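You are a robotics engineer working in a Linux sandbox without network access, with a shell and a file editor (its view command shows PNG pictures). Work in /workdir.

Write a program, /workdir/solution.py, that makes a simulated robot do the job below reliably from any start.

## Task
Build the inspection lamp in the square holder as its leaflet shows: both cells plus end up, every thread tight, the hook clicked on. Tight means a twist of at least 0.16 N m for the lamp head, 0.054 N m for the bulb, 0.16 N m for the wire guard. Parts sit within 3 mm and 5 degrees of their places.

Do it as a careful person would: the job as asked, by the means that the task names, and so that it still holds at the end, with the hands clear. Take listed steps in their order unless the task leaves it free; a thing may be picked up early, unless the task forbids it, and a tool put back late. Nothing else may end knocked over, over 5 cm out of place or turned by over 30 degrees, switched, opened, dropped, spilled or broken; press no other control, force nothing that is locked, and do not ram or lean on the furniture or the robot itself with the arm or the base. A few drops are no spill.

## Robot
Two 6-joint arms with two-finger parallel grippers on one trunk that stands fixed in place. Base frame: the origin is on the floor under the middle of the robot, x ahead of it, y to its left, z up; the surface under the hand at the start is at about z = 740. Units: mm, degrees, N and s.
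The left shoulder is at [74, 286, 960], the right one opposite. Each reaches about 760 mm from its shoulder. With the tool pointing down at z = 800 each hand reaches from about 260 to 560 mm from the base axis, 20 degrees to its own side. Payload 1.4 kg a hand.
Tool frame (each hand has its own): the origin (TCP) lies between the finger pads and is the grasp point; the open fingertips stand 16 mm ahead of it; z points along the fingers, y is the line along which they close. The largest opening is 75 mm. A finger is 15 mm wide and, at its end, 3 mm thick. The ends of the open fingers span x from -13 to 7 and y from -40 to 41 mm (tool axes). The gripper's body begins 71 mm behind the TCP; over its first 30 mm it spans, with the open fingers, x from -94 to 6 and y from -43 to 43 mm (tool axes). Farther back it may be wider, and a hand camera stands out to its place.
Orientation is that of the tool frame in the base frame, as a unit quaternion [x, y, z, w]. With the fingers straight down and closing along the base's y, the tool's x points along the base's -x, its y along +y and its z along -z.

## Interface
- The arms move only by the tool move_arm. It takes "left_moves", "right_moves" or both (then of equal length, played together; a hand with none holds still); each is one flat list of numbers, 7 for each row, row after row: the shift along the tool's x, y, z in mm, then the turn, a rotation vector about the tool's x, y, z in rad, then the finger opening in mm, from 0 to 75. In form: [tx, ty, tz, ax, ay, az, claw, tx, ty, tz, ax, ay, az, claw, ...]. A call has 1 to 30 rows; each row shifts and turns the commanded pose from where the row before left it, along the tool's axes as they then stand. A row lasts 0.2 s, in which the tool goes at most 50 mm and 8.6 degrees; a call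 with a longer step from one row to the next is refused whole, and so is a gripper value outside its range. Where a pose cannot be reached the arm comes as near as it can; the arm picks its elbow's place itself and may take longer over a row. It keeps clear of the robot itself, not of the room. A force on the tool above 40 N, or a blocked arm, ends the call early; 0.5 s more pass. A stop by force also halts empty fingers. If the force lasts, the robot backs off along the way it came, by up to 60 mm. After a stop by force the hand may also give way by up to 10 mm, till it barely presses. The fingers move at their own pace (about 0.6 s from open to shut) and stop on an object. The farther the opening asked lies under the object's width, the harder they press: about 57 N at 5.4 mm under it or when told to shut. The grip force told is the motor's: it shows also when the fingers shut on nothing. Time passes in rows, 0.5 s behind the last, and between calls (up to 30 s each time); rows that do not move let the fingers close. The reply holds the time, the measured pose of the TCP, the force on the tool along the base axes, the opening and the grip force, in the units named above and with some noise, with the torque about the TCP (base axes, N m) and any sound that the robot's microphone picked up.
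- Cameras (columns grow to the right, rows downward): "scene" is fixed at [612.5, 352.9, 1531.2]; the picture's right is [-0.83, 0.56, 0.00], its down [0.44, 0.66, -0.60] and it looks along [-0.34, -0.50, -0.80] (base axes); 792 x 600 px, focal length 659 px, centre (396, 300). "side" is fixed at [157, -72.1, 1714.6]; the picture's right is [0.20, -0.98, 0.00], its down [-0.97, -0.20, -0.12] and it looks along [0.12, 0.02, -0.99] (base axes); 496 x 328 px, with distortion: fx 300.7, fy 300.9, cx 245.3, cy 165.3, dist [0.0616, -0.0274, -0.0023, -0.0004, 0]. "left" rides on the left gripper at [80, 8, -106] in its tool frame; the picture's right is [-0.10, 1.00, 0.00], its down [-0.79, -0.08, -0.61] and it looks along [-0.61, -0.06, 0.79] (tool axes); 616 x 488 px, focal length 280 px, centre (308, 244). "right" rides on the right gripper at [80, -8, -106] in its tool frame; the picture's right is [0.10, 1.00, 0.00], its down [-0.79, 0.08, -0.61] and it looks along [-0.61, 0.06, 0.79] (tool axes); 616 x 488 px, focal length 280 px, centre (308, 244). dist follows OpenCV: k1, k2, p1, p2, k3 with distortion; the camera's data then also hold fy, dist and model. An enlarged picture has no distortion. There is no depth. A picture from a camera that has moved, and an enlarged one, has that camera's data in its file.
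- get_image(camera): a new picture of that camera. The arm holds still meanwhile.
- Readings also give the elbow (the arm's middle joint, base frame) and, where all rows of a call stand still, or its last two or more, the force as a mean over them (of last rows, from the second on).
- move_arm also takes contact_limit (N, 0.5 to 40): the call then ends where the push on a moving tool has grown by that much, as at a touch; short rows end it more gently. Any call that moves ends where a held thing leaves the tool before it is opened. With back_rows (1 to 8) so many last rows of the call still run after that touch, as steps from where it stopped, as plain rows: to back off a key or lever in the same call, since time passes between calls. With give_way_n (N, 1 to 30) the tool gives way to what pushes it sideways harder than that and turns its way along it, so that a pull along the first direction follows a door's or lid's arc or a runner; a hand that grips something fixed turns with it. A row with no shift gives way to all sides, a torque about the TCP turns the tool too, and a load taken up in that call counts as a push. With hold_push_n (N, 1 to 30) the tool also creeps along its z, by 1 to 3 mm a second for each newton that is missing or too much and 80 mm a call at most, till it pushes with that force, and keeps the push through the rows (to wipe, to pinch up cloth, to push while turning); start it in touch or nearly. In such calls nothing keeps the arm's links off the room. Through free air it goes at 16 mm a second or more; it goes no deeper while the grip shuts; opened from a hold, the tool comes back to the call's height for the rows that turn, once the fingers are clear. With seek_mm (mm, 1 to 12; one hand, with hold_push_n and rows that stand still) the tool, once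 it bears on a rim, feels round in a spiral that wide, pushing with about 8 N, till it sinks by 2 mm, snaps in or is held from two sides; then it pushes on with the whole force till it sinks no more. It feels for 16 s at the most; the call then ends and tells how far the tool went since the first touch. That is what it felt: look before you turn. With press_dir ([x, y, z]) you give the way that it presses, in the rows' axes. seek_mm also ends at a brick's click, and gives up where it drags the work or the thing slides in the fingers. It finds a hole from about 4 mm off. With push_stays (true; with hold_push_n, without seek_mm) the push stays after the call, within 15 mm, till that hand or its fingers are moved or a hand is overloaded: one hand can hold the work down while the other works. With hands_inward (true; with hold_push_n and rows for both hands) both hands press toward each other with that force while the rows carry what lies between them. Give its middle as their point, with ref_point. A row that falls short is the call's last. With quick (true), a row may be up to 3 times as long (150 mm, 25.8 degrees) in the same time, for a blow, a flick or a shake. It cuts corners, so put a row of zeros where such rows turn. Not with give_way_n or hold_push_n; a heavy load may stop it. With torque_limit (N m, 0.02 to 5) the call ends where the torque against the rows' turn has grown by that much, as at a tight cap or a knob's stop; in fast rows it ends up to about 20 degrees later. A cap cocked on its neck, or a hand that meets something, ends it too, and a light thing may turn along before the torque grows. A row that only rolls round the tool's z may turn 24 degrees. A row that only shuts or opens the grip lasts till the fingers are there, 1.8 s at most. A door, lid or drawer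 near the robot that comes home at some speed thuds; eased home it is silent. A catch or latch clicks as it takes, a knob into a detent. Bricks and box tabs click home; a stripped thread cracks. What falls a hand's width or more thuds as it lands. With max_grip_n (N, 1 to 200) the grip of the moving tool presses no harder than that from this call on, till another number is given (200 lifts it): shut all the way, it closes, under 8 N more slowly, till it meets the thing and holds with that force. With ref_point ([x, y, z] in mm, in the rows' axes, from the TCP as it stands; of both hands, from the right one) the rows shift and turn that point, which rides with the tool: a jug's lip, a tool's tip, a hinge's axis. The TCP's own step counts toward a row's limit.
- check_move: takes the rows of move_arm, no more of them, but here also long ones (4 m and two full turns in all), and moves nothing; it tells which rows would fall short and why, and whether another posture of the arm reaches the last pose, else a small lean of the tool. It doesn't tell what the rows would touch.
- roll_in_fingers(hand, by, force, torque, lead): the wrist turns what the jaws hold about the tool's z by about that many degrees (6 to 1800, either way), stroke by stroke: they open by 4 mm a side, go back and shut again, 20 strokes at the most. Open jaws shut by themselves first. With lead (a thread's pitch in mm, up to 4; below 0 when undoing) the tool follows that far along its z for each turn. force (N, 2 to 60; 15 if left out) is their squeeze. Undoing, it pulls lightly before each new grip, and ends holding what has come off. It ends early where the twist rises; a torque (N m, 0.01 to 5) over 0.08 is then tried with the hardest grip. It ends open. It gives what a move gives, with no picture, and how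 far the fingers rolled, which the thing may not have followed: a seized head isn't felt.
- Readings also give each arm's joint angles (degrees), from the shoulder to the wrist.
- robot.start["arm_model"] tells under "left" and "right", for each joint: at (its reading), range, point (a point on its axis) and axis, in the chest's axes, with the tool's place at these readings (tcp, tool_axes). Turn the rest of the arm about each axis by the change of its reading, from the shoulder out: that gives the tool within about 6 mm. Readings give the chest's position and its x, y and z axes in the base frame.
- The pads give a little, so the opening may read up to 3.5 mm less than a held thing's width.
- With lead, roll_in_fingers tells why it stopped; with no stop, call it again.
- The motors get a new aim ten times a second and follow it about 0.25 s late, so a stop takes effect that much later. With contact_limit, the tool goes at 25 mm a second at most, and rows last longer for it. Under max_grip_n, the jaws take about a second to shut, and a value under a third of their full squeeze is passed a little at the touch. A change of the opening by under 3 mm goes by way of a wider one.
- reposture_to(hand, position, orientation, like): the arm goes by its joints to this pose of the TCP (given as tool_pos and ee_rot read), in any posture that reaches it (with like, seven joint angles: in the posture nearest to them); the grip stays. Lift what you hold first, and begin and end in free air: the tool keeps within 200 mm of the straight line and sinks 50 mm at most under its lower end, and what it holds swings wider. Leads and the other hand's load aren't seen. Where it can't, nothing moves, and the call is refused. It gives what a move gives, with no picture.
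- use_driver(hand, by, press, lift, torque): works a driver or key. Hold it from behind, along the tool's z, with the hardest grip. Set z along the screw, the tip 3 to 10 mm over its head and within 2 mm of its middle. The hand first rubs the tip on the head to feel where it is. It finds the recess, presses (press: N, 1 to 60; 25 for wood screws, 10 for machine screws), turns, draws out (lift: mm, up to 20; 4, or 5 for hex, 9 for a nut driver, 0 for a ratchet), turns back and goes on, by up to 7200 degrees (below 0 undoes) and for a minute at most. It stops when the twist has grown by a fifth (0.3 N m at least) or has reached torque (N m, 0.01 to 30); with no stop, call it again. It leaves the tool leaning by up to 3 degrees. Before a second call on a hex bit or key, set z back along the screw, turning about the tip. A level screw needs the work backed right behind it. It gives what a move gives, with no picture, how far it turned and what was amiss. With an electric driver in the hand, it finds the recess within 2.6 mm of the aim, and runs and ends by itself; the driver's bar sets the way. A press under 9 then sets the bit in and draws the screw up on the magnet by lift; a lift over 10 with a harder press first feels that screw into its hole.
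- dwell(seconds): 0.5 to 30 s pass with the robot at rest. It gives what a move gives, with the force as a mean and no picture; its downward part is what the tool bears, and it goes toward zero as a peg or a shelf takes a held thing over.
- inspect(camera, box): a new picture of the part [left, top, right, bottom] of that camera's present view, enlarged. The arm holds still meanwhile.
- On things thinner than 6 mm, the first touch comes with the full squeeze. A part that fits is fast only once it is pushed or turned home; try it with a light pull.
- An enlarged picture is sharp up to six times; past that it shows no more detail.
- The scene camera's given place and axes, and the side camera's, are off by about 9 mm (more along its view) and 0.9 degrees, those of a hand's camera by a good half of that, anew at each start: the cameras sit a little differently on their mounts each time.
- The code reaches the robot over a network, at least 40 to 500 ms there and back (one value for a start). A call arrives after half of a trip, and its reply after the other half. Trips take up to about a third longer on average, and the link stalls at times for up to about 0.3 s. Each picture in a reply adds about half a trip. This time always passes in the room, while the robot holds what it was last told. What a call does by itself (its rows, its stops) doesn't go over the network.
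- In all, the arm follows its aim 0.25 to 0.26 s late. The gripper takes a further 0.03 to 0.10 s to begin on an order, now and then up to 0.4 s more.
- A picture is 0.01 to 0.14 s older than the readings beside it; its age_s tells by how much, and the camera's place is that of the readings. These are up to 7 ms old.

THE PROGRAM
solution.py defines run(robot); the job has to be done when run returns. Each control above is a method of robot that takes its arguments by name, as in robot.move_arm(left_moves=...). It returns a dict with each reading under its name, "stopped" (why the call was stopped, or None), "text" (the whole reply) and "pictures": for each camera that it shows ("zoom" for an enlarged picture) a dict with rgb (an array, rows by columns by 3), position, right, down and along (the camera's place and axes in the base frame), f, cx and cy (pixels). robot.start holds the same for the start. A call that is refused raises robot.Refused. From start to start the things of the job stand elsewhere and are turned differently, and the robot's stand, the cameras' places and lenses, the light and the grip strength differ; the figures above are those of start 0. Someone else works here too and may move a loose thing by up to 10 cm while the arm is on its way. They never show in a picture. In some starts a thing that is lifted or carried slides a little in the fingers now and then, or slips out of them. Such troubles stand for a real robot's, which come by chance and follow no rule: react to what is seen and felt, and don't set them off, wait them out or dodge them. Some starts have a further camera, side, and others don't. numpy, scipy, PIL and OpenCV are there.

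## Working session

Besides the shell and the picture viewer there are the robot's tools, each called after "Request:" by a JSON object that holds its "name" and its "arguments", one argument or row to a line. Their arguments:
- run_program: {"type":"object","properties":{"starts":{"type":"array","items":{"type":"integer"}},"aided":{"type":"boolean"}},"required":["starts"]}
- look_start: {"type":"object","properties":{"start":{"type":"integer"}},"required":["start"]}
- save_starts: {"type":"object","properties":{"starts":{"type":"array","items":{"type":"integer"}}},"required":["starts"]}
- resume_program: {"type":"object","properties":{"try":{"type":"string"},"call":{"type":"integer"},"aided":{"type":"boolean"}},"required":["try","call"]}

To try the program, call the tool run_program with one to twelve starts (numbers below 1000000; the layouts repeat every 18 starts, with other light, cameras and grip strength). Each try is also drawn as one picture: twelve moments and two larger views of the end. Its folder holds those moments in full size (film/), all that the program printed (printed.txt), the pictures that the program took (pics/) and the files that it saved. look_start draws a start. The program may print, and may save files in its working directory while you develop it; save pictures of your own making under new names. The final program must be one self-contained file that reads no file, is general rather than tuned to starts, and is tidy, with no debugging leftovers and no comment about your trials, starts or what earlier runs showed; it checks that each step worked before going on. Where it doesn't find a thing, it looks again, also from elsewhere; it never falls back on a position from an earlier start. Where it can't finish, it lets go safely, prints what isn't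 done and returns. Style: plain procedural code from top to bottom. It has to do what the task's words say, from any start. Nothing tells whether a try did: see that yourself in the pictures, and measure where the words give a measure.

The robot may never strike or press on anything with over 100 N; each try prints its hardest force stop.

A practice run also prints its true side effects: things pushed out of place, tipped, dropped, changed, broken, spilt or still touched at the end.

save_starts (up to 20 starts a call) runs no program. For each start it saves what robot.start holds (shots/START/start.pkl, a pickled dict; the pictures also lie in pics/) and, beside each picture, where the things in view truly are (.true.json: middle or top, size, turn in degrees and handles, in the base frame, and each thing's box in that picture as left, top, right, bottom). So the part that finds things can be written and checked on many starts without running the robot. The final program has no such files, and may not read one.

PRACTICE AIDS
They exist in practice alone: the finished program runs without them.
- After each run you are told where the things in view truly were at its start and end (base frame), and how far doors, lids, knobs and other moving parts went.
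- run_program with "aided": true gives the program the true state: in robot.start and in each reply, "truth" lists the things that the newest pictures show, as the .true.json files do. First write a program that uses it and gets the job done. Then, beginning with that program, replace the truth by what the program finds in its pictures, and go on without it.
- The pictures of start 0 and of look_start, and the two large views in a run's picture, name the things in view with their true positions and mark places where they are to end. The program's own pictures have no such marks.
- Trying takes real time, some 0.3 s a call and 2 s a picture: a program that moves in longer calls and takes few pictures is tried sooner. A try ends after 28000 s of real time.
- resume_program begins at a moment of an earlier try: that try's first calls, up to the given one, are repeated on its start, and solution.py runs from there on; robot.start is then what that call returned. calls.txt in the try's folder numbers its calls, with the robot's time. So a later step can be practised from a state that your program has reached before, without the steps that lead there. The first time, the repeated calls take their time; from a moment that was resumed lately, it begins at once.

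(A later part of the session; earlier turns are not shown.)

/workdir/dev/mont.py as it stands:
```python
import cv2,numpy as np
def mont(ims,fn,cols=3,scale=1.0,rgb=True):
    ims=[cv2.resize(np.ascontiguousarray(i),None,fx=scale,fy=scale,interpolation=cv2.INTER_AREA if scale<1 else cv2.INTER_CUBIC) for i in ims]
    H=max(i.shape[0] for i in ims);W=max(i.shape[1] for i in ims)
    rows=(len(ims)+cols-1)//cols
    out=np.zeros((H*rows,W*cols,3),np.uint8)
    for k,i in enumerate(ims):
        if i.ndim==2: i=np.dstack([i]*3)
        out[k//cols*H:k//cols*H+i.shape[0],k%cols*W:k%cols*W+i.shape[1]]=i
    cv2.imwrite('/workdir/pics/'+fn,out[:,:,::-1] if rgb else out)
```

```bash
cd /workdir; cat src/e_vision.py src/f_search.py
```

```text
# ---------------------------------------------------------------- fitting outlines to pictures

def view_of(camera, picture):
    rgb = picture['rgb']
    return dict(camera='camera ' + camera, rgb=rgb, f=picture['f'], size=np.array(rgb.shape[1::-1]), maps={},
                centre=np.array([picture['cx'], picture['cy']]) - .5,
                tone=cv2.GaussianBlur(np.sqrt(rgb.astype(np.float32) + 8), (0, 0), .7))


def project(view, points):
    return points[..., :2] / np.maximum(points[..., 2:], 5) * view['f'] + view['centre']


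def sample(image, uv):
    uv = uv.astype(np.float32)
    return cv2.remap(image, uv[..., 0], uv[..., 1], cv2.INTER_LINEAR, borderMode=cv2.BORDER_REPLICATE)


def in_picture(view, T, dots):
    """Where outline points fall, the normals there, and which of them the picture holds."""
    points = carry(T, dots[:, :3])
    uv = project(view, points)
    tangent = unit(project(view, points + dots[:, 3:6] @ T[:3, :3].T * .1) - uv + 1e-9)
    return uv, tangent[:, ::-1] * (1, -1), ((uv > 3) & (uv < view['size'] - 4)).all(1) & (points[:, 2] > 20)


def leverage(view, T, points, normals):
    """How far points go along these normals in the picture, for each small motion of their body."""
    seen = carry(T, points)
    g = np.c_[normals, -(normals * seen[:, :2]).sum(1) / seen[:, 2]] * view['f'] / seen[:, 2:] @ T[:3, :3]
    return np.c_[g, np.cross(points, g)]


def edge_maps(view, shrink):
    """How much each pixel of the shrunk picture stands out as an edge, in eight directions."""
    if shrink not in view['maps']:
        tone = cv2.resize(view['tone'], None, fx=1 / shrink, fy=1 / shrink, interpolation=cv2.INTER_AREA)
        gx, gy = (cv2.Sobel(tone, cv2.CV_32F, i, 1 - i) / 4 for i in (1, 0))
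        xx, xy, yy = ((a * b).sum(2) for a, b in ((gx, gx), (gx, gy), (gy, gy)))
        maps = []
        for a in np.arange(8) * np.pi / 8:
            c, s = float(np.cos(a)), float(np.sin(a))
            across = np.abs(c * c * xx + 2 * c * s * xy + s * s * yy)
            edge = np.tanh(np.sqrt(across) / 1.5) * (across / (xx + yy + 1e-3)) ** 2
            maps.append(cv2.GaussianBlur(edge, (0, 0), .9) - .7 * cv2.GaussianBlur(edge, (0, 0), 4))
        view['maps'][shrink] = np.array(maps)
    return view['maps'][shrink]


def direction_bins(normals):
    return np.round(np.arctan2(normals[..., 1], normals[..., 0]) * 8 / np.pi).astype(int) % 8


def guesses(view, T, C, dots, shrink, count=3):
    """The likeliest poses within the doubt C, by sliding the outline over the picture."""
    middle = dots[:, :3].mean(0)
    G = leverage(view, T, np.array([middle, middle]), np.eye(2))
    spread = G @ C @ G.T + np.eye(2) * shrink ** 2
    gain = C @ G.T @ inverse(spread)
    reach = int(min(3.5 * np.sqrt(spread.diagonal().max()) / shrink, 90))
    shifts = np.stack(np.meshgrid(*[np.arange(-reach, reach + 1) * shrink] * 2), -1)
    unlikely = (shifts @ inverse(spread) * shifts).sum(-1)
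    maps = np.pad(edge_maps(view, shrink), ((0, 0), (2 * reach,) * 2, (2 * reach,) * 2))
    values, vectors = np.linalg.eigh(C - gain @ G @ C)
    root = vectors * np.sqrt(np.abs(values))
    J = leverage(view, T, dots[:, :3], in_picture(view, T, dots)[1]) @ root / shrink
    tries = int(min(np.prod(1 + 2 * np.linalg.svd(J, compute_uv=False) / np.sqrt(len(J))), 80))
    found = []
    for z in np.r_[np.zeros((1, 6)), np.random.default_rng(0).normal(0, 1.2, (tries, 6))]:
        uv, normals, _ = in_picture(view, T @ motion(root @ z), dots)
        corner = np.round((uv + .5) / shrink - .5).astype(int) + reach
        near = ((corner >= 0) & (corner < np.array(maps.shape[:0:-1]) - 2 * reach)).all(1)
        score = -.004 * (unlikely + z @ z)
        for k, (u, v) in zip(direction_bins(normals[near]), corner[near]):
            score += maps[k, v:v + 2 * reach + 1, u:u + 2 * reach + 1] / len(dots)
        best = np.unravel_index(score.argmax(), score.shape)
        found.append((score[best], root @ z + gain @ shifts[best]))
    return [T @ motion(step) for _, step in sorted(found, key=lambda f: -f[0])[:count]]


def nearest_edges(view, uv, normals, width):
    """The offset of the best edge across each outline point, and how clear that edge is."""
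    reach = int(2 * width + 2)
    offsets = np.arange(-reach - 1, reach + 2)
    across = uv[:, None] + normals[:, None] * offsets[:, None]
    line = sum(sample(view['tone'], across + k * normals[:, None, ::-1] * (1, -1)) for k in (-1.5, 0, 1.5)) / 3
    slope = np.linalg.norm(line[:, 2:] - line[:, :-2], axis=2)
    before, here, after = slope[:, :-2], slope[:, 1:-1], slope[:, 2:]
    merit = ((here >= before) & (here > after)) * np.tanh(here / 1.5) * np.exp(-.5 * (offsets[2:-2] / width) ** 2)
    best = np.arange(len(uv)), merit.argmax(1)
    a, b, c = before[best], here[best], after[best]
    offset = offsets[2:-2][best[1]] + np.clip(.5 * (a - c) / np.minimum(a - 2 * b + c, -1e-6), -.5, .5)
    return offset, np.clip((b - .2) / .5, 0, 1) * (merit[best] > 0)


def refine(view, prior, C, T, dots, widths):
    """Draw an outline onto the edges near it. Gives the pose, the evidence for it and the share that fits."""
    line, per_mm = dots[:, 6].astype(int), view['f'] / np.linalg.norm(carry(T, dots[:, :3].mean(0)))
    lines = (line == np.unique(line)[:, None]).astype(float)
    bias = np.hypot(dots[:, 7] * per_mm, .2)
    scatter = np.hypot(.5, .5 * bias)
    for width in widths:
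        uv, normals, shown = in_picture(view, T, dots)
        offset, clear = nearest_edges(view, uv, normals, width)
        J, off, step = leverage(view, T, dots[:, :3], normals), step_of(inverse(prior) @ T), np.zeros(6)
        for _ in range(3):
            miss = (offset - J @ step) / np.hypot(.5 * width, bias)
            w = clear * shown / (1 + miss ** 2) ** 2 / (scatter ** 2 + (width - 1) ** 2)
            A = np.c_[J, offset]
            sums = lines @ (A * w[:, None])
            both = A.T @ (A * w[:, None]) - sums.T @ (sums / (lines @ w + (lines / bias ** 2).max(1))[:, None])
            weight, pull = both[:6, :6], both[:6, 6]
            step = np.linalg.solve(np.eye(6) + C @ weight, C @ pull - off)
        T = T @ motion(step)
    fits = clear * shown * np.exp(-.5 * ((offset - J @ step) / np.hypot(.8, bias)) ** 2)
    odd = (off + step) @ np.linalg.solve(C + np.diag(doubts(.1, .1, .1, .1) ** 2), off + step)
    return dict(pose=T, weight=weight, pull=pull - weight @ step, odd=odd, shown=shown.mean(),
                share=fits.sum() / max(shown.sum(), 20))


def fit(view, shape, T, C, others=()):
    """The best fit of a shape that is expected at T in the camera's frame, or None if it is not in view."""
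    per_mm = view['f'] / np.linalg.norm(T[:3, 3])
    dots = outline(shape, T, 3 / per_mm, others)
    uv, _, shown = in_picture(view, T, dots)
    if shown.sum() < 20:
        return None
    shrink = int(np.clip(np.ptp(uv[shown], axis=0).mean() / 80, 1, 4))
    dots = dots[shown][::1 + shown.sum() // 250]
    fits = [refine(view, T, C, guess, dots, (1 + shrink, 1 + shrink / 2, 1.5, 1))
            for guess in guesses(view, T, C, dots, shrink)]
    best = max(fits, key=lambda f: f['share'] - .004 * f['odd'])['pose']
    dots = outline(shape, best, 3 / per_mm, others)
    return refine(view, T, C, best, dots, (1.5, 1, 1)) if len(dots) >= 20 else None


def things():
    return [name for name in BODY if kind_of(name) in SHAPE]


def shape_of(name):
    return SHAPE.get(kind_of(name)) or fingers(ARM[BODY[name]['parent']]['opening'])


def in_the_way(camera, name):
    """The shapes that may hide a body from a camera, with their poses in its frame."""
    eye = inverse(pose_of(camera))
    sight, others = carry(eye, place_of(name) + 30 * UP), []
    for other in [*things(), 'fingers left', 'fingers right']:
        T, reach = eye @ pose_of(other), 220 if kind_of(other) == 'fingers' else 140
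        if other != name and np.linalg.norm(np.cross(T[:3, 3], unit(sight))) < reach and T[2, 3] < sight[2] + reach:
            others.append((shape_of(other), T))
    return others


def fit_body(view, name):
    T, _, C = relation(view['camera'], name)
    found = fit(view, shape_of(name), T, C, in_the_way(view['camera'], name))
    return found if found and found['odd'] < 40 else dict(share=0)


def fit_widely(view, name, found):
    """Fit again on the guess that the body or the arm is farther off than was thought, and keep a clearly better fit."""
    body, bar = BODY[name], max(.5, found['share'] + .08)
    best = cov, pose = STATE['cov'], body['pose']
    laden = any(other['parent'] == name for other in BODY.values())
    for turn in attitudes(name)[:1 if laden else None]:
        through = np.eye(len(cov))
        through[np.ix_(body['slot'], body['slot'])] = adjoint(inverse(turn))
        STATE['cov'], body['pose'] = through @ cov @ through.T, pose @ turn
        loosen(name, doubts(0, 0, 0, yaw_doubt(name, 10)))
        if body['parent'] in HANDS:
            slid(name, 4, 7)
        else:
            loosen(name, doubts(3, 0, 1, 0))
            loosen(BODY[view['camera']]['parent'], np.r_[np.full(6, .5 * DEG), SLOP])
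        wider = fit_body(view, name)
        if wider['share'] > bar:
            bar, found, best = wider['share'], wider, (STATE['cov'], body['pose'])
    STATE['cov'], body['pose'] = best
    return found


def measure(view, name, enough=.4, widely=False):
    """Fit a body in a picture and, if it fits, tell the filter. Gives the share of its outline that fits."""
    found = fit_body(view, name)
    if widely and found['share'] < (.68 if name in PERIOD else .6):
        found = fit_widely(view, name, found)
    if found['share'] >= enough:
        absorb(view['camera'], name, found['pose'], found['weight'], found['pull'])
    return found['share']



# ---------------------------------------------------------------- searching the table

# Colours as the logarithms of red to green, of blue to green and of green, each less the mat's.
PAINT = dict(mat=(0, 0, 0), plain=(.16, .13, 0), black=(.25, .2, -1.5), orange=(1.05, -.8, -.7), red=(1.25, 0, -1),
             blue=(-.25, .65, -.8), wood=(.45, -.2, .2))
# Each thing's colour, and rings (radius, height) just inside its skin on which that colour shows.
LOOKS = dict(holder=('plain', (28, 5), (47, 3)), handle=('orange', (16, 20), (15, 55), (15, 80)),
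             head=('black', (22, 5), (22, 20)), stand=('wood', (19, 20)), guard=('plain', (25, 9), (8, 79)),
             cell=('blue', (10, 3), (10, 18)), hook=('red', (9, 3), (9, 14)),
             globe=('plain', (16, 3), (16, 30), (14, 58)), bulb=('plain', (4, 8), (10, 30), (9, 43)),
             reflector=('plain', (14, 4), (14, 13)))
# The table is searched in square patches: half their side, and their middles.
PATCH, PATCHES = 140, [np.array([x, y, TABLE]) for x in (300, 520) for y in (-230, 0, 230)]


def paint_map(view):
    """The number of the nearest paint for each pixel, or 99 at the border and where a known thing is."""
    if 'paints' not in view:
        red, green, blue = np.moveaxis(2 * np.log(view['tone'][1:-1, 1:-1]), -1, 0)
        colour = np.dstack([red - green, blue - green, green])
        mat = (colour[..., 0] < -.08) & (colour[..., 1] < -.1)
        colour -= np.median(colour[mat], 0) if mat.any() else 0
        paints = np.argmin([(colour - paint) ** 2 @ (1, 1, .03) for paint in PAINT.values()], 0)
        view.update(paints=np.pad(paints.astype(np.uint8), 1, constant_values=99), known=set())
    for name in set(things()) - view['known']:
        T = relation(view['camera'], name)[0]
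        seen = carry(T, outline(shape_of(name), T, 4)[:, :3])
        if seen[:, 2].min() > 20:
            cv2.fillConvexPoly(view['paints'], cv2.convexHull(project(view, seen).astype(np.int32)), 99)
        view['known'].add(name)
    return view['paints']


def coloured_spots(view, paints, eye, kind, attitude, middle):
    """The few places in a patch of the table where a thing's colour shows amid the mat's."""
    steps = np.arange(-PATCH, PATCH, 3.0)
    places = middle + np.stack(np.meshgrid(steps, steps, 0), -1).reshape(-1, 3)
    (paint, *rings), seen, shares = LOOKS[kind], carry(eye, places).astype(np.float32), []
    for wanted, more in ((paint, 0), ('mat', 9)):
        probes = [(x, y, z) for r, z in rings for x, y in arc(0, 0, r + more, r + more, 0, 315, 8)]
        uv = project(view, seen[:, None] + (carry(attitude, probes) @ eye[:3, :3].T).astype(np.float32))
        shares.append(sample((paints == list(PAINT).index(wanted)).astype(np.float32), uv).mean(1))
    score = (shares[0] + shares[1]) * (shares[0] > dict(cell=.15, holder=.3).get(kind, .55)) * (shares[1] > .2)
    score = cv2.blur(score.reshape(len(steps), -1), (3, 3))
    peaks = np.flatnonzero((score == cv2.dilate(score, np.ones((7, 7)))) & (score > .2))
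    return places[peaks[np.argsort(-score.ravel()[peaks])[:3]]]


def best_nearby(view, eye, kind, pose):
    """Slide an outline a little over the table. Gives the best edge score and the pose for it."""
    T = eye @ pose
    per_mm = view['f'] / np.linalg.norm(T[:3, 3])
    shrink = int(np.clip(round(per_mm * .9), 1, 4))
    dots = outline(SHAPE[kind], T, 2.5)
    dots = dots[::1 + len(dots) // 120]
    steps = np.arange(-10, 10, shrink / per_mm)
    shifts = np.stack(np.meshgrid(steps, steps, 0), -1).reshape(-1, 3)
    uv = project(view, carry(T, dots[:, :3]) + (shifts @ eye[:3, :3].T)[:, None])
    maps, (u, v) = edge_maps(view, shrink), np.moveaxis(((uv + .5) / shrink).astype(int), -1, 0)
    inside = (u >= 0) & (v >= 0) & (u < maps.shape[2]) & (v < maps.shape[1])
    score = (maps[direction_bins(in_picture(view, T, dots)[1]), v * inside, u * inside] * inside).mean(1)
    return score.max(), frame(shifts[score.argmax()]) @ pose


def search(scans, name):
    """Look for a thing in the pictures of some patches of the table and, if it is there, enter it."""
    kind, eye, tries = kind_of(name), inverse(pose_of(scans[0][0]['camera'])), []
    for view, middle in scans:
        paints = paint_map(view)
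        tries += [(*best_nearby(view, eye, kind, frame(place) @ attitude), view) for attitude in attitudes(kind)
                  for place in coloured_spots(view, paints, eye, kind, attitude, middle)]
    finds = []
    for score, pose, view in sorted(tries, key=lambda t: -t[0])[:4]:
        sight = inverse(eye @ pose)[:3, 3]
        C = np.diag(doubts(1.5, .3, .7, yaw_doubt(name, 12)) ** 2) + np.pad(np.outer(sight, sight) * .015 ** 2, (0, 3))
        found = fit(view, SHAPE[kind], eye @ pose, C) if score > .12 else None
        if found and found['shown'] > .9 and found['share'] > (.55 if kind == 'globe' else .62):
            finds.append((found, pose, view))
    if finds:
        found, pose, view = max(finds, key=lambda find: find[0]['share'])
        add_body(name, 'table', inverse(pose_of('table')) @ pose, doubts(40, .1, .1, yaw_doubt(name, 20)))
        absorb(view['camera'], name, found['pose'], found['weight'], found['pull'])
```

```bash
cd /workdir; cat src/g_plan.py src/h_move.py src/i_find.py
```

```text
# ---------------------------------------------------------------- planning

# How high over its foot the fingertips take a part, its width there, and the squeeze.
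GRIP = dict(handle=(70, 36.8, 25), cell=(35, 26.1, 20), head=(4, 51.4, 25), reflector=(6, 32.3, 12),
            bulb=(30, 24.9, 12), globe=(28, 38.4, 14), guard=(2.5, 55, 25), hook=(3, 23.6, 40))
# The corners of a fingertip and the middle of the pads, in the tool's frame.
TIPS, PAD = np.array([(7, 0, 16), (-3.6, 0, 16)]), np.array([-1.0, 0.0, 7.0])
# The front and the top of the robot's shelf, and how far from it the robot itself keeps the gripper's body.
SHELF, SHELF_MARGIN = (152, 890), 21
# The things that one cylinder fits badly, as several: their place along the thing's y, radius and height.
BULK = dict(holder=[(0, 34, 29), (-24, 37, 5), (24, 37, 5)], handle=[(0, 26, 27), (0, 19, 109)])
SWINGS = np.arange(-130, 131, 10) * DEG


def opening_for(name):
    return min(75, GRIP[kind_of(name)][1] + 24)


def grip_pose(name, foot, heading, tilt):
    """The tool's pose for holding an upright part whose foot is at this place."""
    axes = leaning(heading, tilt)
    return frame(foot + UP * (GRIP[kind_of(name)][0] + ((PAD - TIPS) @ axes[2]).max()) - axes @ PAD, axes)


def backed(T, distance):
    return T @ frame(-distance * UP)


def held_by(hand):
    return next((name for name in things() if BODY[name]['parent'] == hand), None)


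def hand_balls(opening, load=None):
    """Balls that cover the hand and its load, in the tool's frame: x, y, z and radius."""
    finger = [(4, 1.5, 13, 3), (-6, 1.5, 13, 3), (1, 3, -6, 6), (-18, 3, -6, 6), (-3, 7, -30, 10), (-33, 7, -30, 10),
              (-7, 14, -58, 14), (-40, 14, -58, 14), (-75, 14, -62, 14)]
    balls = [(x, side * (y + opening / 2), z, r) for x, y, z, r in finger for side in (-1, 1)]
    balls += [(x, y, -78, 18) for x in (-10, -42, -74) for y in (-27, 0, 27)]
    balls += [(-44, 0, -120, 32), (-44, 0, -178, 62), (15, 0, -122, 14), (45, 0, -122, 14), (88, 0, -121, 27)]
    if load:
        radius, height = SIZE[kind_of(load)]
        ring = [(x, y, z) for x, y in arc(0, 0, radius - 3, radius - 3, 0, 315, 8) for z in (3, height / 2)]
        balls += [(*point, 4) for point in carry(BODY[load]['pose'], ring)]
    return np.array(balls)


def obstacles(skip=()):
    """The things that stand about, and last the robot's trunk, as cylinders: x, y, radius and top."""
    rows = []
    for name in things():
        if BODY[name]['parent'] not in HANDS and name not in skip:
            for aside, radius, height in BULK.get(name, [(0, *SIZE[kind_of(name)])]):
                x, y, top = carry(pose_of(name), (0, aside, height))
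                rows.append((x, y, radius, top))
    return np.array(rows + [(0, 0, 100, 2000)])


def gap(out, above):
    return np.where((out > 0) & (above > 0), np.hypot(out, above), np.maximum(out, above))


def clearance(poses, forearm, balls, cylinders, shelf):
    """The least distance of the hand and forearm from these cylinders, the shelf and the table."""
    centres = np.concatenate([poses[..., :3, :3] @ balls[:, :3].T + poses[..., :3, 3:], forearm], -1)
    (x, y, z), radii = np.moveaxis(centres, -2, 0), np.r_[balls[:, 3], 48, 42]
    out = np.hypot(x[..., None] - cylinders[:, 0], y[..., None] - cylinders[:, 1]) - cylinders[:, 2]
    gaps = np.minimum(gap(out, z[..., None] - cylinders[:, 3]).min(-1), gap(x - shelf, z - SHELF[1]))
    return (np.minimum(gaps, z - TABLE + 25 * (radii < 7)) - radii).min(-1)


def room(hand, poses, balls, cylinders):
    """For each pose, the least distance from everything and the joints' least reserve in degrees."""
    q, found = postures(hand, poses)
    joints, read = chain(hand, q)[1], q - BODY[hand]['pose'][:6]
    reserve = np.minimum(read - ARM[hand]['range'][:, 0], ARM[hand]['range'][:, 1] - read).min(-1) / DEG
    forearm = np.stack([joints[..., 3, :], .3 * joints[..., 2, :] + .7 * joints[..., 3, :]], -1)
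    body, as_read = balls[(balls[:, 0] < 0) & (balls[:, 2] < -50)], chain(hand, read)[0]
    free = np.minimum(clearance(poses, forearm, balls, cylinders, SHELF[0]),
                      clearance(as_read, forearm, body, cylinders[-1:], SHELF[0] + SHELF_MARGIN))
    return free, np.where(found, np.minimum(reserve, read[..., 2] / DEG - 15), -99)


def outward(hand, place):
    out = place - ARM[hand]['points'][0]
    return np.arctan2(out[1], out[0])


def ease(hand, poses, opening, skip=()):
    """A mark for each row of poses: under 0 where it cannot be done, 1 where there is room to spare."""
    free, reserve = room(hand, np.array(poses), hand_balls(opening), obstacles(skip))
    return np.minimum(np.minimum((free - 3) / 20, (reserve - 2) / 8), 1).min(-1)


def route(hand, goal, opening):
    """Poses along a short way to the goal that keeps clear of everything, or None."""
    start = aimed(hand)
    balls, cylinders = hand_balls(opening, held_by(hand)), obstacles()
    stops = [start, goal]
    for T in (start, goal):
        stops += [raised(T, up) for up in (30, 70, 120, 180)]
        stops += [raised(backed(T, back), up) for back, up in ((50, 0), (100, 0), (100, 60))]
        stops += [frame((ahead, 0, up)) @ T for ahead, up in ((40, 40), (80, 90))]
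    facing = heading_of(goal)
    for bearing in np.arange(-30, 80, 20) * DEG * np.sign(-ARM[hand]['points'][0, 1]):
        for out, height in ((290, 960), (380, 900), (380, 1020), (460, 930), (460, 1010)):
            place = ARM[hand]['points'][0] * (1, 1, 0) + spin(bearing) @ (out, 0, height)
            stops += [frame(place, spin(bearing - facing) @ goal[:3, :3]), frame(place, leaning(bearing, 20 * DEG))]
    free, reserve = room(hand, np.array(stops), balls, cylinders)
    least_free, least_reserve = min(8, free[:2].min() - 2), min(2, reserve[:2].min() - 1)
    cost = np.array([[np.linalg.norm((A - B)[:3] * (60, 60, 60, 1)) + 10 for A in stops] for B in stops])
    cost[:, (free < least_free) | (reserve < least_reserve)] = np.inf
    legs = {}
    while reserve[1] > 0:
        length, before = dijkstra(cost, indices=0, return_predecessors=True)
        if np.isinf(length[1]):
            break
        way = [1]
        while way[0]:
            way.insert(0, before[way[0]])
        untried = [leg for leg in zip(way, way[1:]) if leg not in legs]
        if not untried:
            return np.concatenate([legs[leg] for leg in zip(way, way[1:])])
        for i, j in untried:
            legs[i, j] = between(stops[i], stops[j], 20)
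            leg_free, leg_reserve = room(hand, legs[i, j], balls, cylinders)
            blocked = leg_free.min() < least_free or leg_reserve.min() < least_reserve
            cost[i, j] += np.inf if blocked else 4 * np.maximum(0, 35 - leg_free).sum()
    return None


def ease_of_holds(hand, name, holds, rise, skip=()):
    """The mark of each tool pose for taking or leaving a part."""
    ways = [[T, backed(T, 30), backed(T, 60), raised(T, rise)] for T in holds]
    return ease(hand, ways, opening_for(name), [name, *skip])


def swing_range(marks, middle):
    """The first and last of the headings that can be swung through from one of them."""
    blocked = np.flatnonzero(np.r_[True, (marks < .3) | (np.abs(SWINGS) > 61 * DEG), True]) - 1
    return min(blocked[blocked <= middle].max() + 1, middle), max(blocked[blocked >= middle].min() - 1, middle)


def plan_transfer(name, foot, rise, lamp=()):
    """The hand, tilt and headings that best take a part from where it is to a place on the lamp or the table."""
    source, options = pose_of(name), []
    turn, screwed = np.arctan2(source[1, 0], source[0, 0]), lamp and name in THREAD
    for hand in HANDS:
        picks, puts = outward(hand, source[:3, 3]) + SWINGS, outward(hand, foot) + SWINGS
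        for tilt in np.arange(35 if name == 'guard' else 10 if lamp else -30, 51, 5) * DEG:
            takes = [grip_pose(name, source[:3, 3], heading, tilt) for heading in picks]
            gives = [grip_pose(name, foot, heading, tilt) for heading in puts]
            take = ease_of_holds(hand, name, takes, *((12, lamp) if name in lamp else (35,)))
            give = ease_of_holds(hand, name, gives, rise, lamp)
            if name == 'hook':
                take = np.minimum(take, 2 * np.abs(np.cos(picks - turn)) - .6)
            mark = np.minimum.outer(take, give)
            if name in lamp:
                mark[~np.eye(len(SWINGS), dtype=bool)] = -1
            elif name == 'handle' and lamp:
                amiss = (turn + puts - picks[:, None] - heading_of(pose_of('holder')) + 45 * DEG) % (90 * DEG)
                mark[np.abs(amiss - 45 * DEG) > 5.01 * DEG] = -1
            merit = mark + .1 * (take[:, None] + give) - .1 * SWINGS[:, None] ** 2 - .2 * SWINGS ** 2
            i, j = np.unravel_index(np.where(mark > 0, merit, -9).argmax(), mark.shape)
            first, last = swing_range(ease_of_holds(hand, name, gives, 12, lamp), j) if screwed else (j, j)
            if mark[i, j] > (.25 if lamp else 0) and last - first >= (4 if screwed else 0):
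                bonus = .06 * (last - first) - abs(tilt / DEG - 25) / 200 + .12 * (hand == STATE['busy'])
                plan = dict(hand=hand, tilt=tilt, pick=picks[i], put=puts[j], swing=(puts[last], puts[first]))
                options.append((merit[i, j] + bonus - .3 * STATE['failed'].count((name, hand, tilt)), plan, takes[i]))
    options.sort(key=lambda option: -option[0])
    return next((plan for _, plan, hold in options
                 if route(plan['hand'], backed(hold, 60), opening_for(name)) is not None), None)


def free_spots():
    """Places on the mat round the holder, the roomiest first."""
    spots = place_of('holder') + [(x, y, 0) for x in range(-150, 91, 30) for y in range(-180, 181, 30)]
    cylinders = obstacles()
    space = (np.linalg.norm(spots[:, None, :2] - cylinders[:, :2], axis=2) - cylinders[:, 2]).min(1)
    merit = np.minimum(space, 80) - np.abs(spots[:, 0] - 420) / 8
    return [spots[i] for i in np.argsort(-merit) if space[i] > 40 and spots[i, 0] > 290][:15]

# ---------------------------------------------------------------- moving and looking

FRICTION = np.array([.17, .4, -.35, .37, .25, .2]) * DEG


def play(hand, poses, opening=None, shake=0, **options):
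    """Run the tool through these true poses. Shaking the joints keeps their friction from holding them back."""
    arm = ARM[hand]
    openings = np.broadcast_to(arm['told'] if opening is None else opening, len(poses))
    q = postures(hand, np.array(poses))[0] - BODY[hand]['pose'].reshape(2, 6).sum(0)
    aims = chain(hand, q + np.outer(shake * (-1) ** np.arange(len(q)), FRICTION))[0]
    for first in range(0, len(aims), 30):
        rows, before = [], arm['aim']
        for aim, arm['told'] in zip(aims[first:first + 30], openings[first:]):
            rows += [*step_of(inverse(arm['aim']) @ aim).round(6).tolist(), float(arm['told'])]
            arm['aim'] = aim
        try:
            reply = STATE['robot'].move_arm(**{hand + '_moves': rows}, **options)
        except STATE['robot'].Refused as refusal:
            arm['aim'] = before
            raise Trouble(f'a move was refused: {refusal}')
        note_readings(reply)
        if reply['stopped'] or 'out of reach' in reply['text']:
            arm['aim'] = arm['read']
            if 'torque grew' in (reply['stopped'] or ''):
                break
            raise Trouble(f"the {hand} arm stopped: {reply['stopped'] or 'out of reach'}")
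    return reply


def aimed(hand):
    """The true pose that the hand was last sent to."""
    return chain(hand, postures(hand, ARM[hand]['aim'])[0] + BODY[hand]['pose'].reshape(2, 6).sum(0))[0]


def glide(hand, goal, opening=None, stride=8, **options):
    return play(hand, between(aimed(hand), goal, stride), opening, **options)


def settle(hand, goal):
    """Go the last bit to a goal in free air, and learn how far the arm rests from its aim."""
    arm, way = ARM[hand], list(between(aimed(hand), goal, 5, 2 * DEG))
    way += [goal] * max(6, 12 - len(way))
    play(hand, way, shake=np.minimum(np.arange(len(way))[::-1] * .22, 2.4))
    arm['aim'] = arm['aim'] @ motion(.7 * step_of(inverse(arm['aim']) @ arm['read']))


def travel(hand, goal, opening=None):
    way = route(hand, goal, max(opening or 0, ARM[hand]['opening']))
    if way is None:
        raise Trouble(f'there is no clear way for the {hand} hand')
    play(hand, [*way, goal], opening)


def back_off(hand, up=0):
    """Draw the open hand back along its fingers, and then up, as far as the arm can follow."""
    back = backed(aimed(hand), 60)
    way = np.r_[between(aimed(hand), back, 8), between(back, raised(back, up), 15)]
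    free, reserve = room(hand, way, hand_balls(75), obstacles()[-1:])
    way = way[np.cumprod((free > min(0, free[0] - 1)) & (reserve > min(0, reserve[0] - 1))) > 0]
    if len(way):
        play(hand, way)


def park(hand):
    side = np.sign(ARM[hand]['points'][0, 1])
    travel(hand, frame((290, side * 450, 980), leaning(side * 30 * DEG, 10 * DEG)), 75)


def take_turn(hand):
    """Make way for a hand, or with None for the scene camera."""
    if STATE['busy'] not in (None, hand):
        park(STATE['busy'])
    STATE['busy'] = hand


def grip(hand, opening, force=200):
    return play(hand, [aimed(hand)], opening, max_grip_n=force)


def snap(camera, points=None, margin=0):
    """A picture of a camera's whole view, or enlarged to these points; None if they lie outside it."""
    robot, lens = STATE['robot'], STATE['lens'][camera]
    if points is None:
        return view_of(camera, robot.get_image(camera=camera)['pictures'][camera])
    seen = carry(inverse(pose_of('camera ' + camera)), points)
    uv = project(lens, seen)
    pad = margin * lens['f'] / max(seen[:, 2].mean(), 50)
    low, high = np.maximum(uv.min(0) - pad, 0), np.minimum(uv.max(0) + pad, lens['size'])
    if (high - low < 8).any():
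        return None
    half = lens['size'] / 2 * np.clip(((high - low) / lens['size']).max(), 1 / 6, 1)
    middle = np.clip((low + high) / 2, half, lens['size'] - half)
    box = np.r_[middle - half, middle + half].round().astype(int).tolist()
    return view_of(camera, robot.inspect(camera=camera, box=box)['pictures']['zoom'])


def bounds(name, low=0, high=999):
    """Points round a body, or round its stretch between two heights."""
    radius, height = SIZE[kind_of(name)]
    return carry(pose_of(name), [(x, y, z) for x, y in arc(0, 0, radius, radius, 0, 315, 8)
                                 for z in (max(low, 0), min(high, height))])


def look(camera, names, points=None):
    """Measure these bodies in one enlarged picture. Gives the share of each outline that fits."""
    points = np.vstack([bounds(name) for name in names]) if points is None else points
    doubt = max(np.sqrt(relation('camera ' + camera, name)[2][:2, :2].trace()) for name in names)
    view = snap(camera, points, 3 + 2 * doubt)
    return [measure(view, name, widely=camera in HANDS and i < 2) if view else 0 for i, name in enumerate(names)]



# ---------------------------------------------------------------- finding the things

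# Where a hand looks over the table from: x, y toward its own side, z, heading toward its own side, tilt.
NEAR, FAR = (300, 140, 970, 0, 8), (440, 110, 950, -10, 22)
ACROSS, ASIDE, HIGH = (310, 170, 990, -85, 12), (450, 270, 980, -70, 15), (320, 60, 1030, 20, 15)
VIEWPOINTS = [('scene', None), ('left', NEAR), ('left', FAR), ('right', NEAR), ('right', FAR), ('right', ACROSS),
              ('right', ASIDE), ('right', HIGH), ('left', ACROSS), ('left', ASIDE), ('left', HIGH)]
SEARCH_ORDER = ['holder', 'handle', 'head', 'stand', 'guard', 'cell 1', 'cell 2', 'hook', 'globe', 'bulb', 'reflector']


def go_to_viewpoint(camera, lookout):
    take_turn(camera if lookout else None)
    if not lookout:
        return True
    (x, y, z, heading, tilt), side = lookout, np.sign(ARM[camera]['points'][0, 1])
    for up in (0, 50):
        goal = frame((x, side * y, z + up), leaning(side * heading * DEG, tilt * DEG))
        if ease(camera, [goal], 75) > .3 and route(camera, goal, 75) is not None:
            travel(camera, goal, 75)
            return True
    return False


def seen_at(camera, name, parent, pose, doubt):
    """Whether a thing is about here. If it is, it is entered."""
    add_body(name, parent, pose, doubt)
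    view = snap(camera, bounds(name), 20)
    if view is None or measure(view, name, .6, camera in HANDS) < .6:
        del BODY[name]
    return name in BODY


def scan(camera, names):
    """Search the patches that a camera sees for these things, and look closer at each find."""
    corners = np.array([(x, y, z) for x in (-PATCH, PATCH) for y in (-PATCH, PATCH) for z in (0, 60)])
    scans = [(view, middle) for middle in PATCHES if (view := snap(camera, middle + corners))]
    for name in names:
        # From above a cell may pass for the bulb, so the bulb waits till both cells are known.
        if scans and name not in BODY and (name != 'bulb' or {'cell 1', 'cell 2'} <= BODY.keys()):
            search(scans, name)
            if name in BODY and look(camera, [name])[0] < .5:
                del BODY[name]
    missing = [name for name in names if name not in BODY and name != 'stand']
    if len(missing) == 1 and missing[0] in ORDER and lamp() == ['holder']:
        seen_at(camera, missing[0], 'table', raised(BODY['holder']['pose'], 4.7), doubts(6, .3, 1, 0))


def survey(names, at_least=0):
    """Look from one viewpoint after another till these things are found. The bulb's stand need not be."""
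    for count, (camera, lookout) in enumerate(VIEWPOINTS * 2):
        if count >= at_least and set(names) - BODY.keys() <= {'stand'}:
            break
        if go_to_viewpoint(camera, lookout):
            view = snap(camera)
            for name in sorted(things(), key=lambda name: list(LOOKS).index(kind_of(name))):
                measure(view, name, .5)
            if set(names) - BODY.keys():
                scan(camera, names)
    missing = set(names) - BODY.keys() - {'stand'}
    if missing:
        raise Trouble('not found: ' + ', '.join(sorted(missing)))
```

```bash
cd /workdir; cat dev/m.py dev/st.py dev/dbg.py; grep -n -A70 "PART head" runs/024_start82/log.txt | cut -c1-220 | head -120
```

```text
#!/usr/bin/env python3
# m.py run n1 n2 ... : montage of overlays
import sys,glob,cv2
from mont import mont
run=glob.glob('/workdir/runs/'+sys.argv[1]+'*')[0]
ims=[]
for n in sys.argv[2:]:
    im=cv2.imread(f'{run}/v{int(n):04d}.jpg')
    if im is None: continue
    im=cv2.resize(im,(616,488),interpolation=cv2.INTER_AREA);cv2.putText(im,n,(5,20),0,.7,(255,255,255),2);ims.append(im)
c=1 if len(ims)==1 else 2 if len(ims)<=4 else 3 if len(ims)<=9 else 4
mont(ims,'a.png',c,{1:1,2:.9,3:.7,4:.55}[c],rgb=False)
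import sys,re,glob
for d in sorted(glob.glob('/workdir/runs/%s*'%sys.argv[1])):
    L=open(d+'/log.txt').read().split('\n');out=[];cur=None
    for l in L:
        m=re.search(r'PART (.*) t ([\d.]+)',l)
        if m: cur=dict(n=m.group(1),t=float(m.group(2)),j=0,s='',p='',g=0,z='');out.append(cur);mode=''
        if cur is None: continue
        if '>> ' in l: mode=l.split('>> ')[1].split()[0]
        if 'PLAN '+cur['n'] in l: cur['p']=''.join(re.findall(r'\] (l|r)\w+ tilt (-?\d+)',l)[0]) if 'tilt' in l else 'None'
        if mode=='work_in' and ' joint ' in l and prev_j: cur['j']+=1
        if ' jiggle ' in l: prev_j=True
        elif ' joint ' in l or '>> ' in l: prev_j=False
        if mode=='screw':
            if 'torque grew' in l: cur['s']+='!'
            if ' joint ' in l: cur['s']+='.'
        if ' joint ' in l: cur['z']='%.1f'%float(re.search(r'at \[([^]]*)\]',l).group(1).split()[2])
        if 'TROUBLE' in l: cur['s']+='T'
    print(d.split('/')[-1],' | '.join('%s %s a%d %s %s'%(c['n'].replace('cell ','c')[:4],c['p'],c['j'],c['z'],re.sub(r'\.{4,}',lambda m:'(%d)'%len(m.group()),c['s'].replace('!.','!'))[:16]) for c in out))
np.set_printoptions(precision=2,suppress=True,linewidth=200)
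def overlay(view,name=None,im=None,col=(255,0,255),shape=None,T=None,others=None):
    im=view['rgb'].copy() if im is None else im
    if T is None: T=relation(view['camera'],name)[0]
    if shape is None: shape=shape_of(name);others=in_the_way(view['camera'],name)
    dots=outline(shape,T,4*np.linalg.norm(T[:3,3])/view['f'],others or ())
    uv,_,ok=in_picture(view,T,dots)
    for u,v in np.round(uv[ok]).astype(int): im[v,u]=col
    return im
KEY={'lamp handle':'handle','dry cell':'cell','lamp head':'head','reflector':'reflector','bulb':'bulb','lamp globe':'globe','wire guard':'guard','swivel hook':'hook'}
import pickle,os,sys,time
DEV=dict(calls=0,pic=0,verbose=1)
class Spy:
    def __init__(s,r): s.r=r;s.start=r.start;s.Refused=r.Refused
    def __getattr__(s,n):
        def f(**k):
            r=getattr(s.r,n)(**k);DEV['calls']+=1;DEV['last']=r
            if r.get('truth'): DEV['truth']=r['truth']
            if 'time_s' in r: DEV['t']=r['time_s']
            snd=[l for l in r['text'].split('\n') if not l.startswith(('left_','right_','chest','time_s','left joints','right joints','truth'))]
            if n not in('inspect','get_image') and snd and any(snd): say('  text:',' | '.join(snd)[:300])
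            return r
        return f
def say(*a): print(f"[{DEV['calls']}]",*a)
_measure=measure
def measure(view,name,*a,**k):
    before=relation(view['camera'],name)[0];pre=pickle.dumps(BODY);r=_measure(view,name,*a,**k)
    if 'n' not in view: DEV['pic']+=1;view['n']=DEV['calls'];view['dbg']=view['rgb'].copy();view['log']=[]
    after=relation(view['camera'],name)[0]
    d=step_of(inverse(before)@after)*[1,1,1,57.3,57.3,57.3]
    if DEV['verbose']: say('   see',view['camera'][7:],name,'%.2f'%r,'moved',d.round(1))
    overlay(view,name,view['dbg'],(255,0,255) if r>=.35 else (255,255,0))
    view['log'].append((name,r,pre))
    if DEV.get('save',1):
        cv2.imwrite('v%04d.jpg'%view['n'],view['dbg'][:,:,::-1],[1,92])
    return r
_snap=snap
def snap(camera,*a,**k):
    view=_snap(camera,*a,**k)
    if view is not None and DEV.get('save',1):
        pickle.dump(dict(png=cv2.imencode('.png',view['rgb'])[1],f=view['f'],centre=view['centre'],camera=camera,BODY=BODY,ARM=ARM,cov=STATE['cov'].astype(np.float64),truth=DEV.get('truth')),open('s%04d.pkl'%DEV['calls'],'wb'))
    return view
def keep(tag):
    say('CHECKPOINT',tag)
    pickle.dump((BODY,ARM,{k:v for k,v in STATE.items() if k!='robot'},DEV['calls']),open('ck_%s.pkl'%tag,'wb'))
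def restore(robot,run,tag):
    b,a,s,c=pickle.load(open(f'/workdir/runs/{run}/ck_{tag}.pkl','rb'));BODY.update(b);ARM.update(a);STATE.update(s,robot=Spy(robot));DEV['calls']=c
def load_view(fn):
    d=pickle.load(open(fn,'rb'));BODY.clear();BODY.update(d['BODY']);ARM.update(d['ARM']);STATE['cov']=d['cov'];DEV['truth']=d['truth']
    return view_of(d['camera'],dict(rgb=cv2.imdecode(d['png'],1),f=d['f'],cx=d['centre'][0]+.5,cy=d['centre'][1]+.5))
def true_of(*names):
    return [(KEY[t['name']],t['centre'],t['foot_top_z'],t.get('tilt'),t['yaw']) for t in DEV['truth'] if KEY.get(t['name']) in names]
def from_truth(robot):
    n=0
    for t in robot.start['truth']:
        k=KEY.get(t['name'])
        if k:
            if k=='cell': n+=1
            add_body(k if k!='cell' else f'cell {n}','table',frame([*t['centre'][:2],t['foot_top_z'][0]-740],spin(t['yaw']*DEG)),doubts(1,.1,.1,2 if k in('handle','guard','hook') else 0))
        if t['name']=='red scrap tray':
            add_body('holder','table',frame([t['centre'][0]+100,t['centre'][1]-358,0]),doubts(3,.1,.1,1))
            add_body('stand','table',frame([t['centre'][0]-5,t['centre'][1]-448,0]),doubts(5,.1,.1,1))
_print=print
def print(*a,**k):
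    with open('log.txt','a') as f: _print(*a,**k,file=f)
    if DEV.get('echo',1): _print(*a,**k)
DEV['echo']=0
192:[136] PART head t 203.3
193-[136] CHECKPOINT 136
194-[136] PLAN head [600. 131. 739.] -> [459.  -7. 844.] left tilt 25 pick -17 put -37 swing 22..-97 cpu 35
195-[136] >> pick_up ['head'] t 203.3
196-[138]    see left head 0.84 moved [-1.7  1.4 -2.   0.2  0.1 -0.1]
197-[140]    see left head 0.84 moved [-0.5 -1.8  0.1 -0.  -0.1 -0.2]
198-[142]    see left head 0.82 moved [-0.3 -1.2  0.5 -0.   0.  -0.1]
199-[144]    see left head 0.83 moved [ 0.2  1.   0.1  0.1 -0.   0.1]
200-[146] gripped 51.4 22.0
201-[148]    see left head 0.18 moved [ 0.  0.  0.  0.  0. -0.]
202-[148] TROUBLE the head is not seen in the hand | head[600.0, 129.0] z740.0 t0 y132.0
203-head: the head is not seen in the hand
204-[148] >> empty_hand ['left'] t 225.7
205-[149]   text: stopped in row 1 (left hand): the held thing left the tool; the commanded pose is now the measured one
206-[149] TROUBLE the left arm stopped: stopped in row 1 (left hand): the held thing left the tool; the commanded pose is now the measured one | 
207-head: the left arm stopped: stopped in row 1 (left hand): the held thing left the tool; the commanded pose is now the measured one
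208-[149] >> empty_hand ['left'] t 227.1
209-[150] gripped 0.2 0.1
210-[152] >> find_again ['head'] t 232.2
211-[152] >> park ['left'] t 232.2
212-[153] viewpoint scene None True t 237.4 cpu 37
213-[154]    see scene holder 0.68 moved [ 0.  -0.6  0.  -0.   0.  -0.1]
214-[154]    see scene handle 0.69 moved [ 0.   0.2  0.   0.  -0.   0. ]
215-[154]    see scene stand 0.94 moved [ 0.  0. -0.  0.  0.  0.]
216-[154]    see scene guard 0.75 moved [-0. -0.  0. -0.  0. -0.]
217-[154]    see scene cell 2 0.57 moved [-0.3  0.3  0.3  0.  -0.   0. ]
218-[154]    see scene cell 1 0.00 moved [-0.  0. -0. -0. -0. -0.]
219-[154]    see scene hook 0.92 moved [-0.   0.  -0.   0.   0.  -0.1]
220-[154]    see scene globe 0.36 moved [ 0.  0.  0.  0.  0. -0.]
221-[154]    see scene bulb 0.90 moved [-0.  0. -0. -0. -0. -0.]
222-[154]    see scene reflector 0.59 moved [ 0. -0.  0.  0.  0.  0.]
223-[160] FOUND head camera scene [592. 134. 740.] | head[601.0, 130.0] z740.0 t0 y132.0
224-[161]    see scene head 0.91 moved [-0.   0.1 -0.1  0.   0.  -0. ]
225:[161] PART head t 237.4
226-[161] CHECKPOINT 161
227-[161] PLAN head [592. 134. 740.] -> [458.  -6. 844.] left tilt 20 pick -17 put -37 swing 22..-97 cpu 39
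228-[161] >> pick_up ['head'] t 237.4
229-[163]    see left head 0.85 moved [-0.7 -0.7 -1.2 -0.   0.1 -0.1]
230-[165]    see left head 0.83 moved [ 0.7  1.   0.6  0.1 -0.1  0.1]
231-[167]    see left head 0.83 moved [ 0.3  0.1  0.  -0.  -0.   0. ]
232-[169]    see left head 0.82 moved [-0.  -0.7 -0.3 -0.  -0.  -0.1]
233-[171] gripped 51.4 21.4
234-[173]    see left head 0.84 moved [-0.2 -0.3 -0.9  0.2  0.3 -0. ]
235-[173] >> bring ['head'] t 264.2
236-[174]   text: stopped in row 7 (left hand): the held thing left the tool; the commanded pose is now the measured one
237-[174] TROUBLE the left arm stopped: stopped in row 7 (left hand): the held thing left the tool; the commanded pose is now the measured one | 
238-head: the left arm stopped: stopped in row 7 (left hand): the held thing left the tool; the commanded pose is now the measured one
239-[174] >> empty_hand ['left'] t 266.6
240-[175] gripped 0.0 9.2
241-[177] >> find_again ['head'] t 272.1
242-[177] >> park ['left'] t 272.1
243-[178] viewpoint scene None True t 277.3 cpu 41
244-[179]    see scene holder 0.71 moved [ 0.  -0.1  0.   0.   0.   0. ]
245-[179]    see scene handle 0.69 moved [ 0.   0.1  0.   0.  -0.   0. ]
246-[179]    see scene stand 0.94 moved [ 0. -0. -0.  0.  0.  0.]
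247-[179]    see scene guard 0.75 moved [-0. -0.  0. -0.  0. -0.]
248-[179]    see scene cell 2 0.58 moved [-0.1  0.1  0.1  0.  -0.   0. ]
249-[179]    see scene cell 1 0.00 moved [ 0. -0. -0. -0. -0. -0.]
250-[179]    see scene hook 0.91 moved [-0.   0.  -0.   0.   0.  -0.1]
251-[179]    see scene globe 0.37 moved [-0.  0. -0.  0. -0. -0.]
252-[179]    see scene bulb 0.90 moved [-0.  0. -0.  0. -0.  0.]
253-[179]    see scene reflector 0.59 moved [ 0. -0.  0.  0.  0.  0.]
254-[185] FOUND head camera scene [585. 151. 740.] | head[593.0, 147.0] z740.0 t0 y140.0
255-[186]    see scene head 0.89 moved [-0.   0.1 -0.1  0.  -0.  -0. ]
256:[186] PART head t 277.3
257-[186] CHECKPOINT 186
258-[186] PLAN head [585. 151. 740.] -> [458.  -6. 844.] left tilt 30 pick -15 put -37 swing 22..-97 cpu 44
259-[186] >> pick_up ['head'] t 277.3
260-[188]    see left head 0.83 moved [-0.7 -0.4 -1.4  0.1  0.  -0.1]
261-[190]    see left head 0.84 moved [ 0.2  0.4  0.8 -0.1 -0.1  0.1]
262-[192]    see left head 0.83 moved [ 0.2  0.4  0.1  0.1 -0.   0. ]
263-[194]    see left head 0.82 moved [ 0.2  0.2 -0.  -0.1  0.   0.1]
264-[195] gripped 51.4 21.4
265-[197]    see left head 0.22 moved [ 0.  0.  0.  0.  0. -0.]
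266-[197] TROUBLE the head is not seen in the hand | head[587.0, 149.0] z740.0 t0 y140.0
267-head: the head is not seen in the hand
268-[197] >> empty_hand ['left'] t 300.6
269-[198]   text: stopped in row 1 (left hand): the held thing left the tool; the commanded pose is now the measured one
270-[198] TROUBLE the left arm stopped: stopped in row 1 (left hand): the held thing left the tool; the commanded pose is now the measured one | 
271-head: the left arm stopped: stopped in row 1 (left hand): the held thing left the tool; the commanded pose is now the measured one
272-[198] >> empty_hand ['left'] t 302.0
273-[199] gripped 17.8 20.7
274-[201] >> find_again ['head'] t 307.1
275-[201] >> park ['left'] t 307.1
276-[202] viewpoint scene None True t 311.9 cpu 45
277-[203]    see scene holder 0.71 moved [ 0. -0.  0.  0.  0. -0.]
278-[203]    see scene handle 0.69 moved [ 0.  0.  0. -0. -0.  0.]
279-[203]    see scene stand 0.94 moved [ 0.  0. -0.  0.  0.  0.]
280-[203]    see scene guard 0.74 moved [-0. -0.  0. -0.  0. -0.]
281-[203]    see scene cell 2 0.58 moved [-0.  0.  0.  0.  0.  0.]
282-[203]    see scene cell 1 0.00 moved [-0.  0.  0. -0.  0.  0.]
283-[203]    see scene hook 0.91 moved [-0.   0.  -0.   0.   0.  -0.1]
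284-[203]    see scene globe 0.39 moved [-0.  0.  0. -0. -0.  0.]
285-[203]    see scene bulb 0.91 moved [-0.  0. -0.  0. -0. -0.]
286-[203]    see scene reflector 0.59 moved [ 0. -0.  0.  0.  0.  0.]
287-[209] FOUND head camera scene [580. 153. 740.] | head[588.0, 149.0] z740.0 t0 y144.0
288-[210]    see scene head 0.90 moved [-0.  0. -0.  0. -0. -0.]
289:[210] PART head t 311.9
290-[210] CHECKPOINT 210
291-[210] PLAN head [580. 153. 740.] -> [458.  -6. 844.] left tilt 15 pick -15 put -37 swing 22..-97 cpu 48
292-[210] >> pick_up ['head'] t 311.9
293-[212]    see left head 0.85 moved [-0.2 -0.3  0.6  0.1 -0.  -0. ]
294-[214]    see left head 0.84 moved [ 0.6  1.   0.7 -0.1 -0.1  0.1]
295-[216]    see left head 0.81 moved [ 0.2  0.8 -0.1  0.   0.   0.2]
296-[217] gripped 51.0 22.8
297-[219]    see left head 0.82 moved [ 0.2  0.5 -0.1 -0.1  0.   0. ]
298-[219] >> bring ['head'] t 332.3
299-[221]    see left head 0.80 moved [ 0.1 -0.  -0.1  0.  -0.   0. ]
300-[221]    see left handle 0.78 moved [ 0.3 -1.   3.8 -0.  -0.1  0.2]
301-[221] joint left head [0.8  0.78] at [ -1.58   2.98 121.14] tilt [ 0.9 -0.5] sd [0.31 0.33 0.53] | head[464.0, -7.0] z866.0 t1 y123.0
302-[223]    see left head 0.79 moved [-0.  0.  0.  0.  0.  0.]
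303-[223]    see left handle 0.85 moved [-0.1  0.8 -0.3  0.   0.1  0. ]
304-[223] joint left head [0.79 0.85] at [ -0.4   -0.24 118.07] tilt [ 0.1 -0.2] sd [0.23 0.23 0.38] | head[465.0, -10.0] z864.0 t0 y122.0
305-[223] >> work_in ['head'] t 340.3
306-[226]    see left head 0.78 moved [-0.  0.  0.  0. -0. -0.]
307-[226]    see left handle 0.89 moved [-0.4  0.9  0.3  0.1  0.3  0.2]
308-[226] joint left head [0.78 0.89] at [ -2.     0.19 108.53] tilt [ 0.  -0.1] sd [0.32 0.32 0.54] | head[463.0, -10.0] z854.0 t0 y123.0
309-[228]    see left head 0.78 moved [-0.  0. -0.  0.  0.  0.]
310-[228]    see left handle 0.78 moved [ 0.5  0.6 -0.1 -0.  -0.1  0. ]
311-[228] joint left head [0.78 0.78] at [  0.43  -1.44 114.85] tilt [-0.1  0.1] sd [0.25 0.25 0.41] | head[466.0, -11.0] z860.0 t0 y122.0
```

```bash
cd /workdir; ls runs/024_start82 | head -20; ls runs/024_start82 | wc -l; cd dev; python3 m.py 024_start82 144 148 173 197; cat ../runs/024_start82/calls.txt | sed -n '140,152p' | cut -c1-250
```

```text
calls.txt
ck_114.pkl
ck_136.pkl
ck_161.pkl
ck_186.pkl
ck_210.pkl
ck_287.pkl
ck_313.pkl
ck_391.pkl
ck_59.pkl
ck_84.pkl
film
film.png
log.txt
pics
printed.txt
s0001.pkl
s0003.pkl
s0005.pkl
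s0006.pkl
338
140 212.5 s inspect
141 215.6 s move_arm
142 215.7 s inspect
143 218.8 s move_arm
144 218.9 s inspect
145 222.1 s move_arm
146 224.0 s move_arm
147 225.7 s move_arm
148 225.8 s inspect
149 227.1 s move_arm
150 227.9 s move_arm
151 229.1 s move_arm
152 232.2 s move_arm
```

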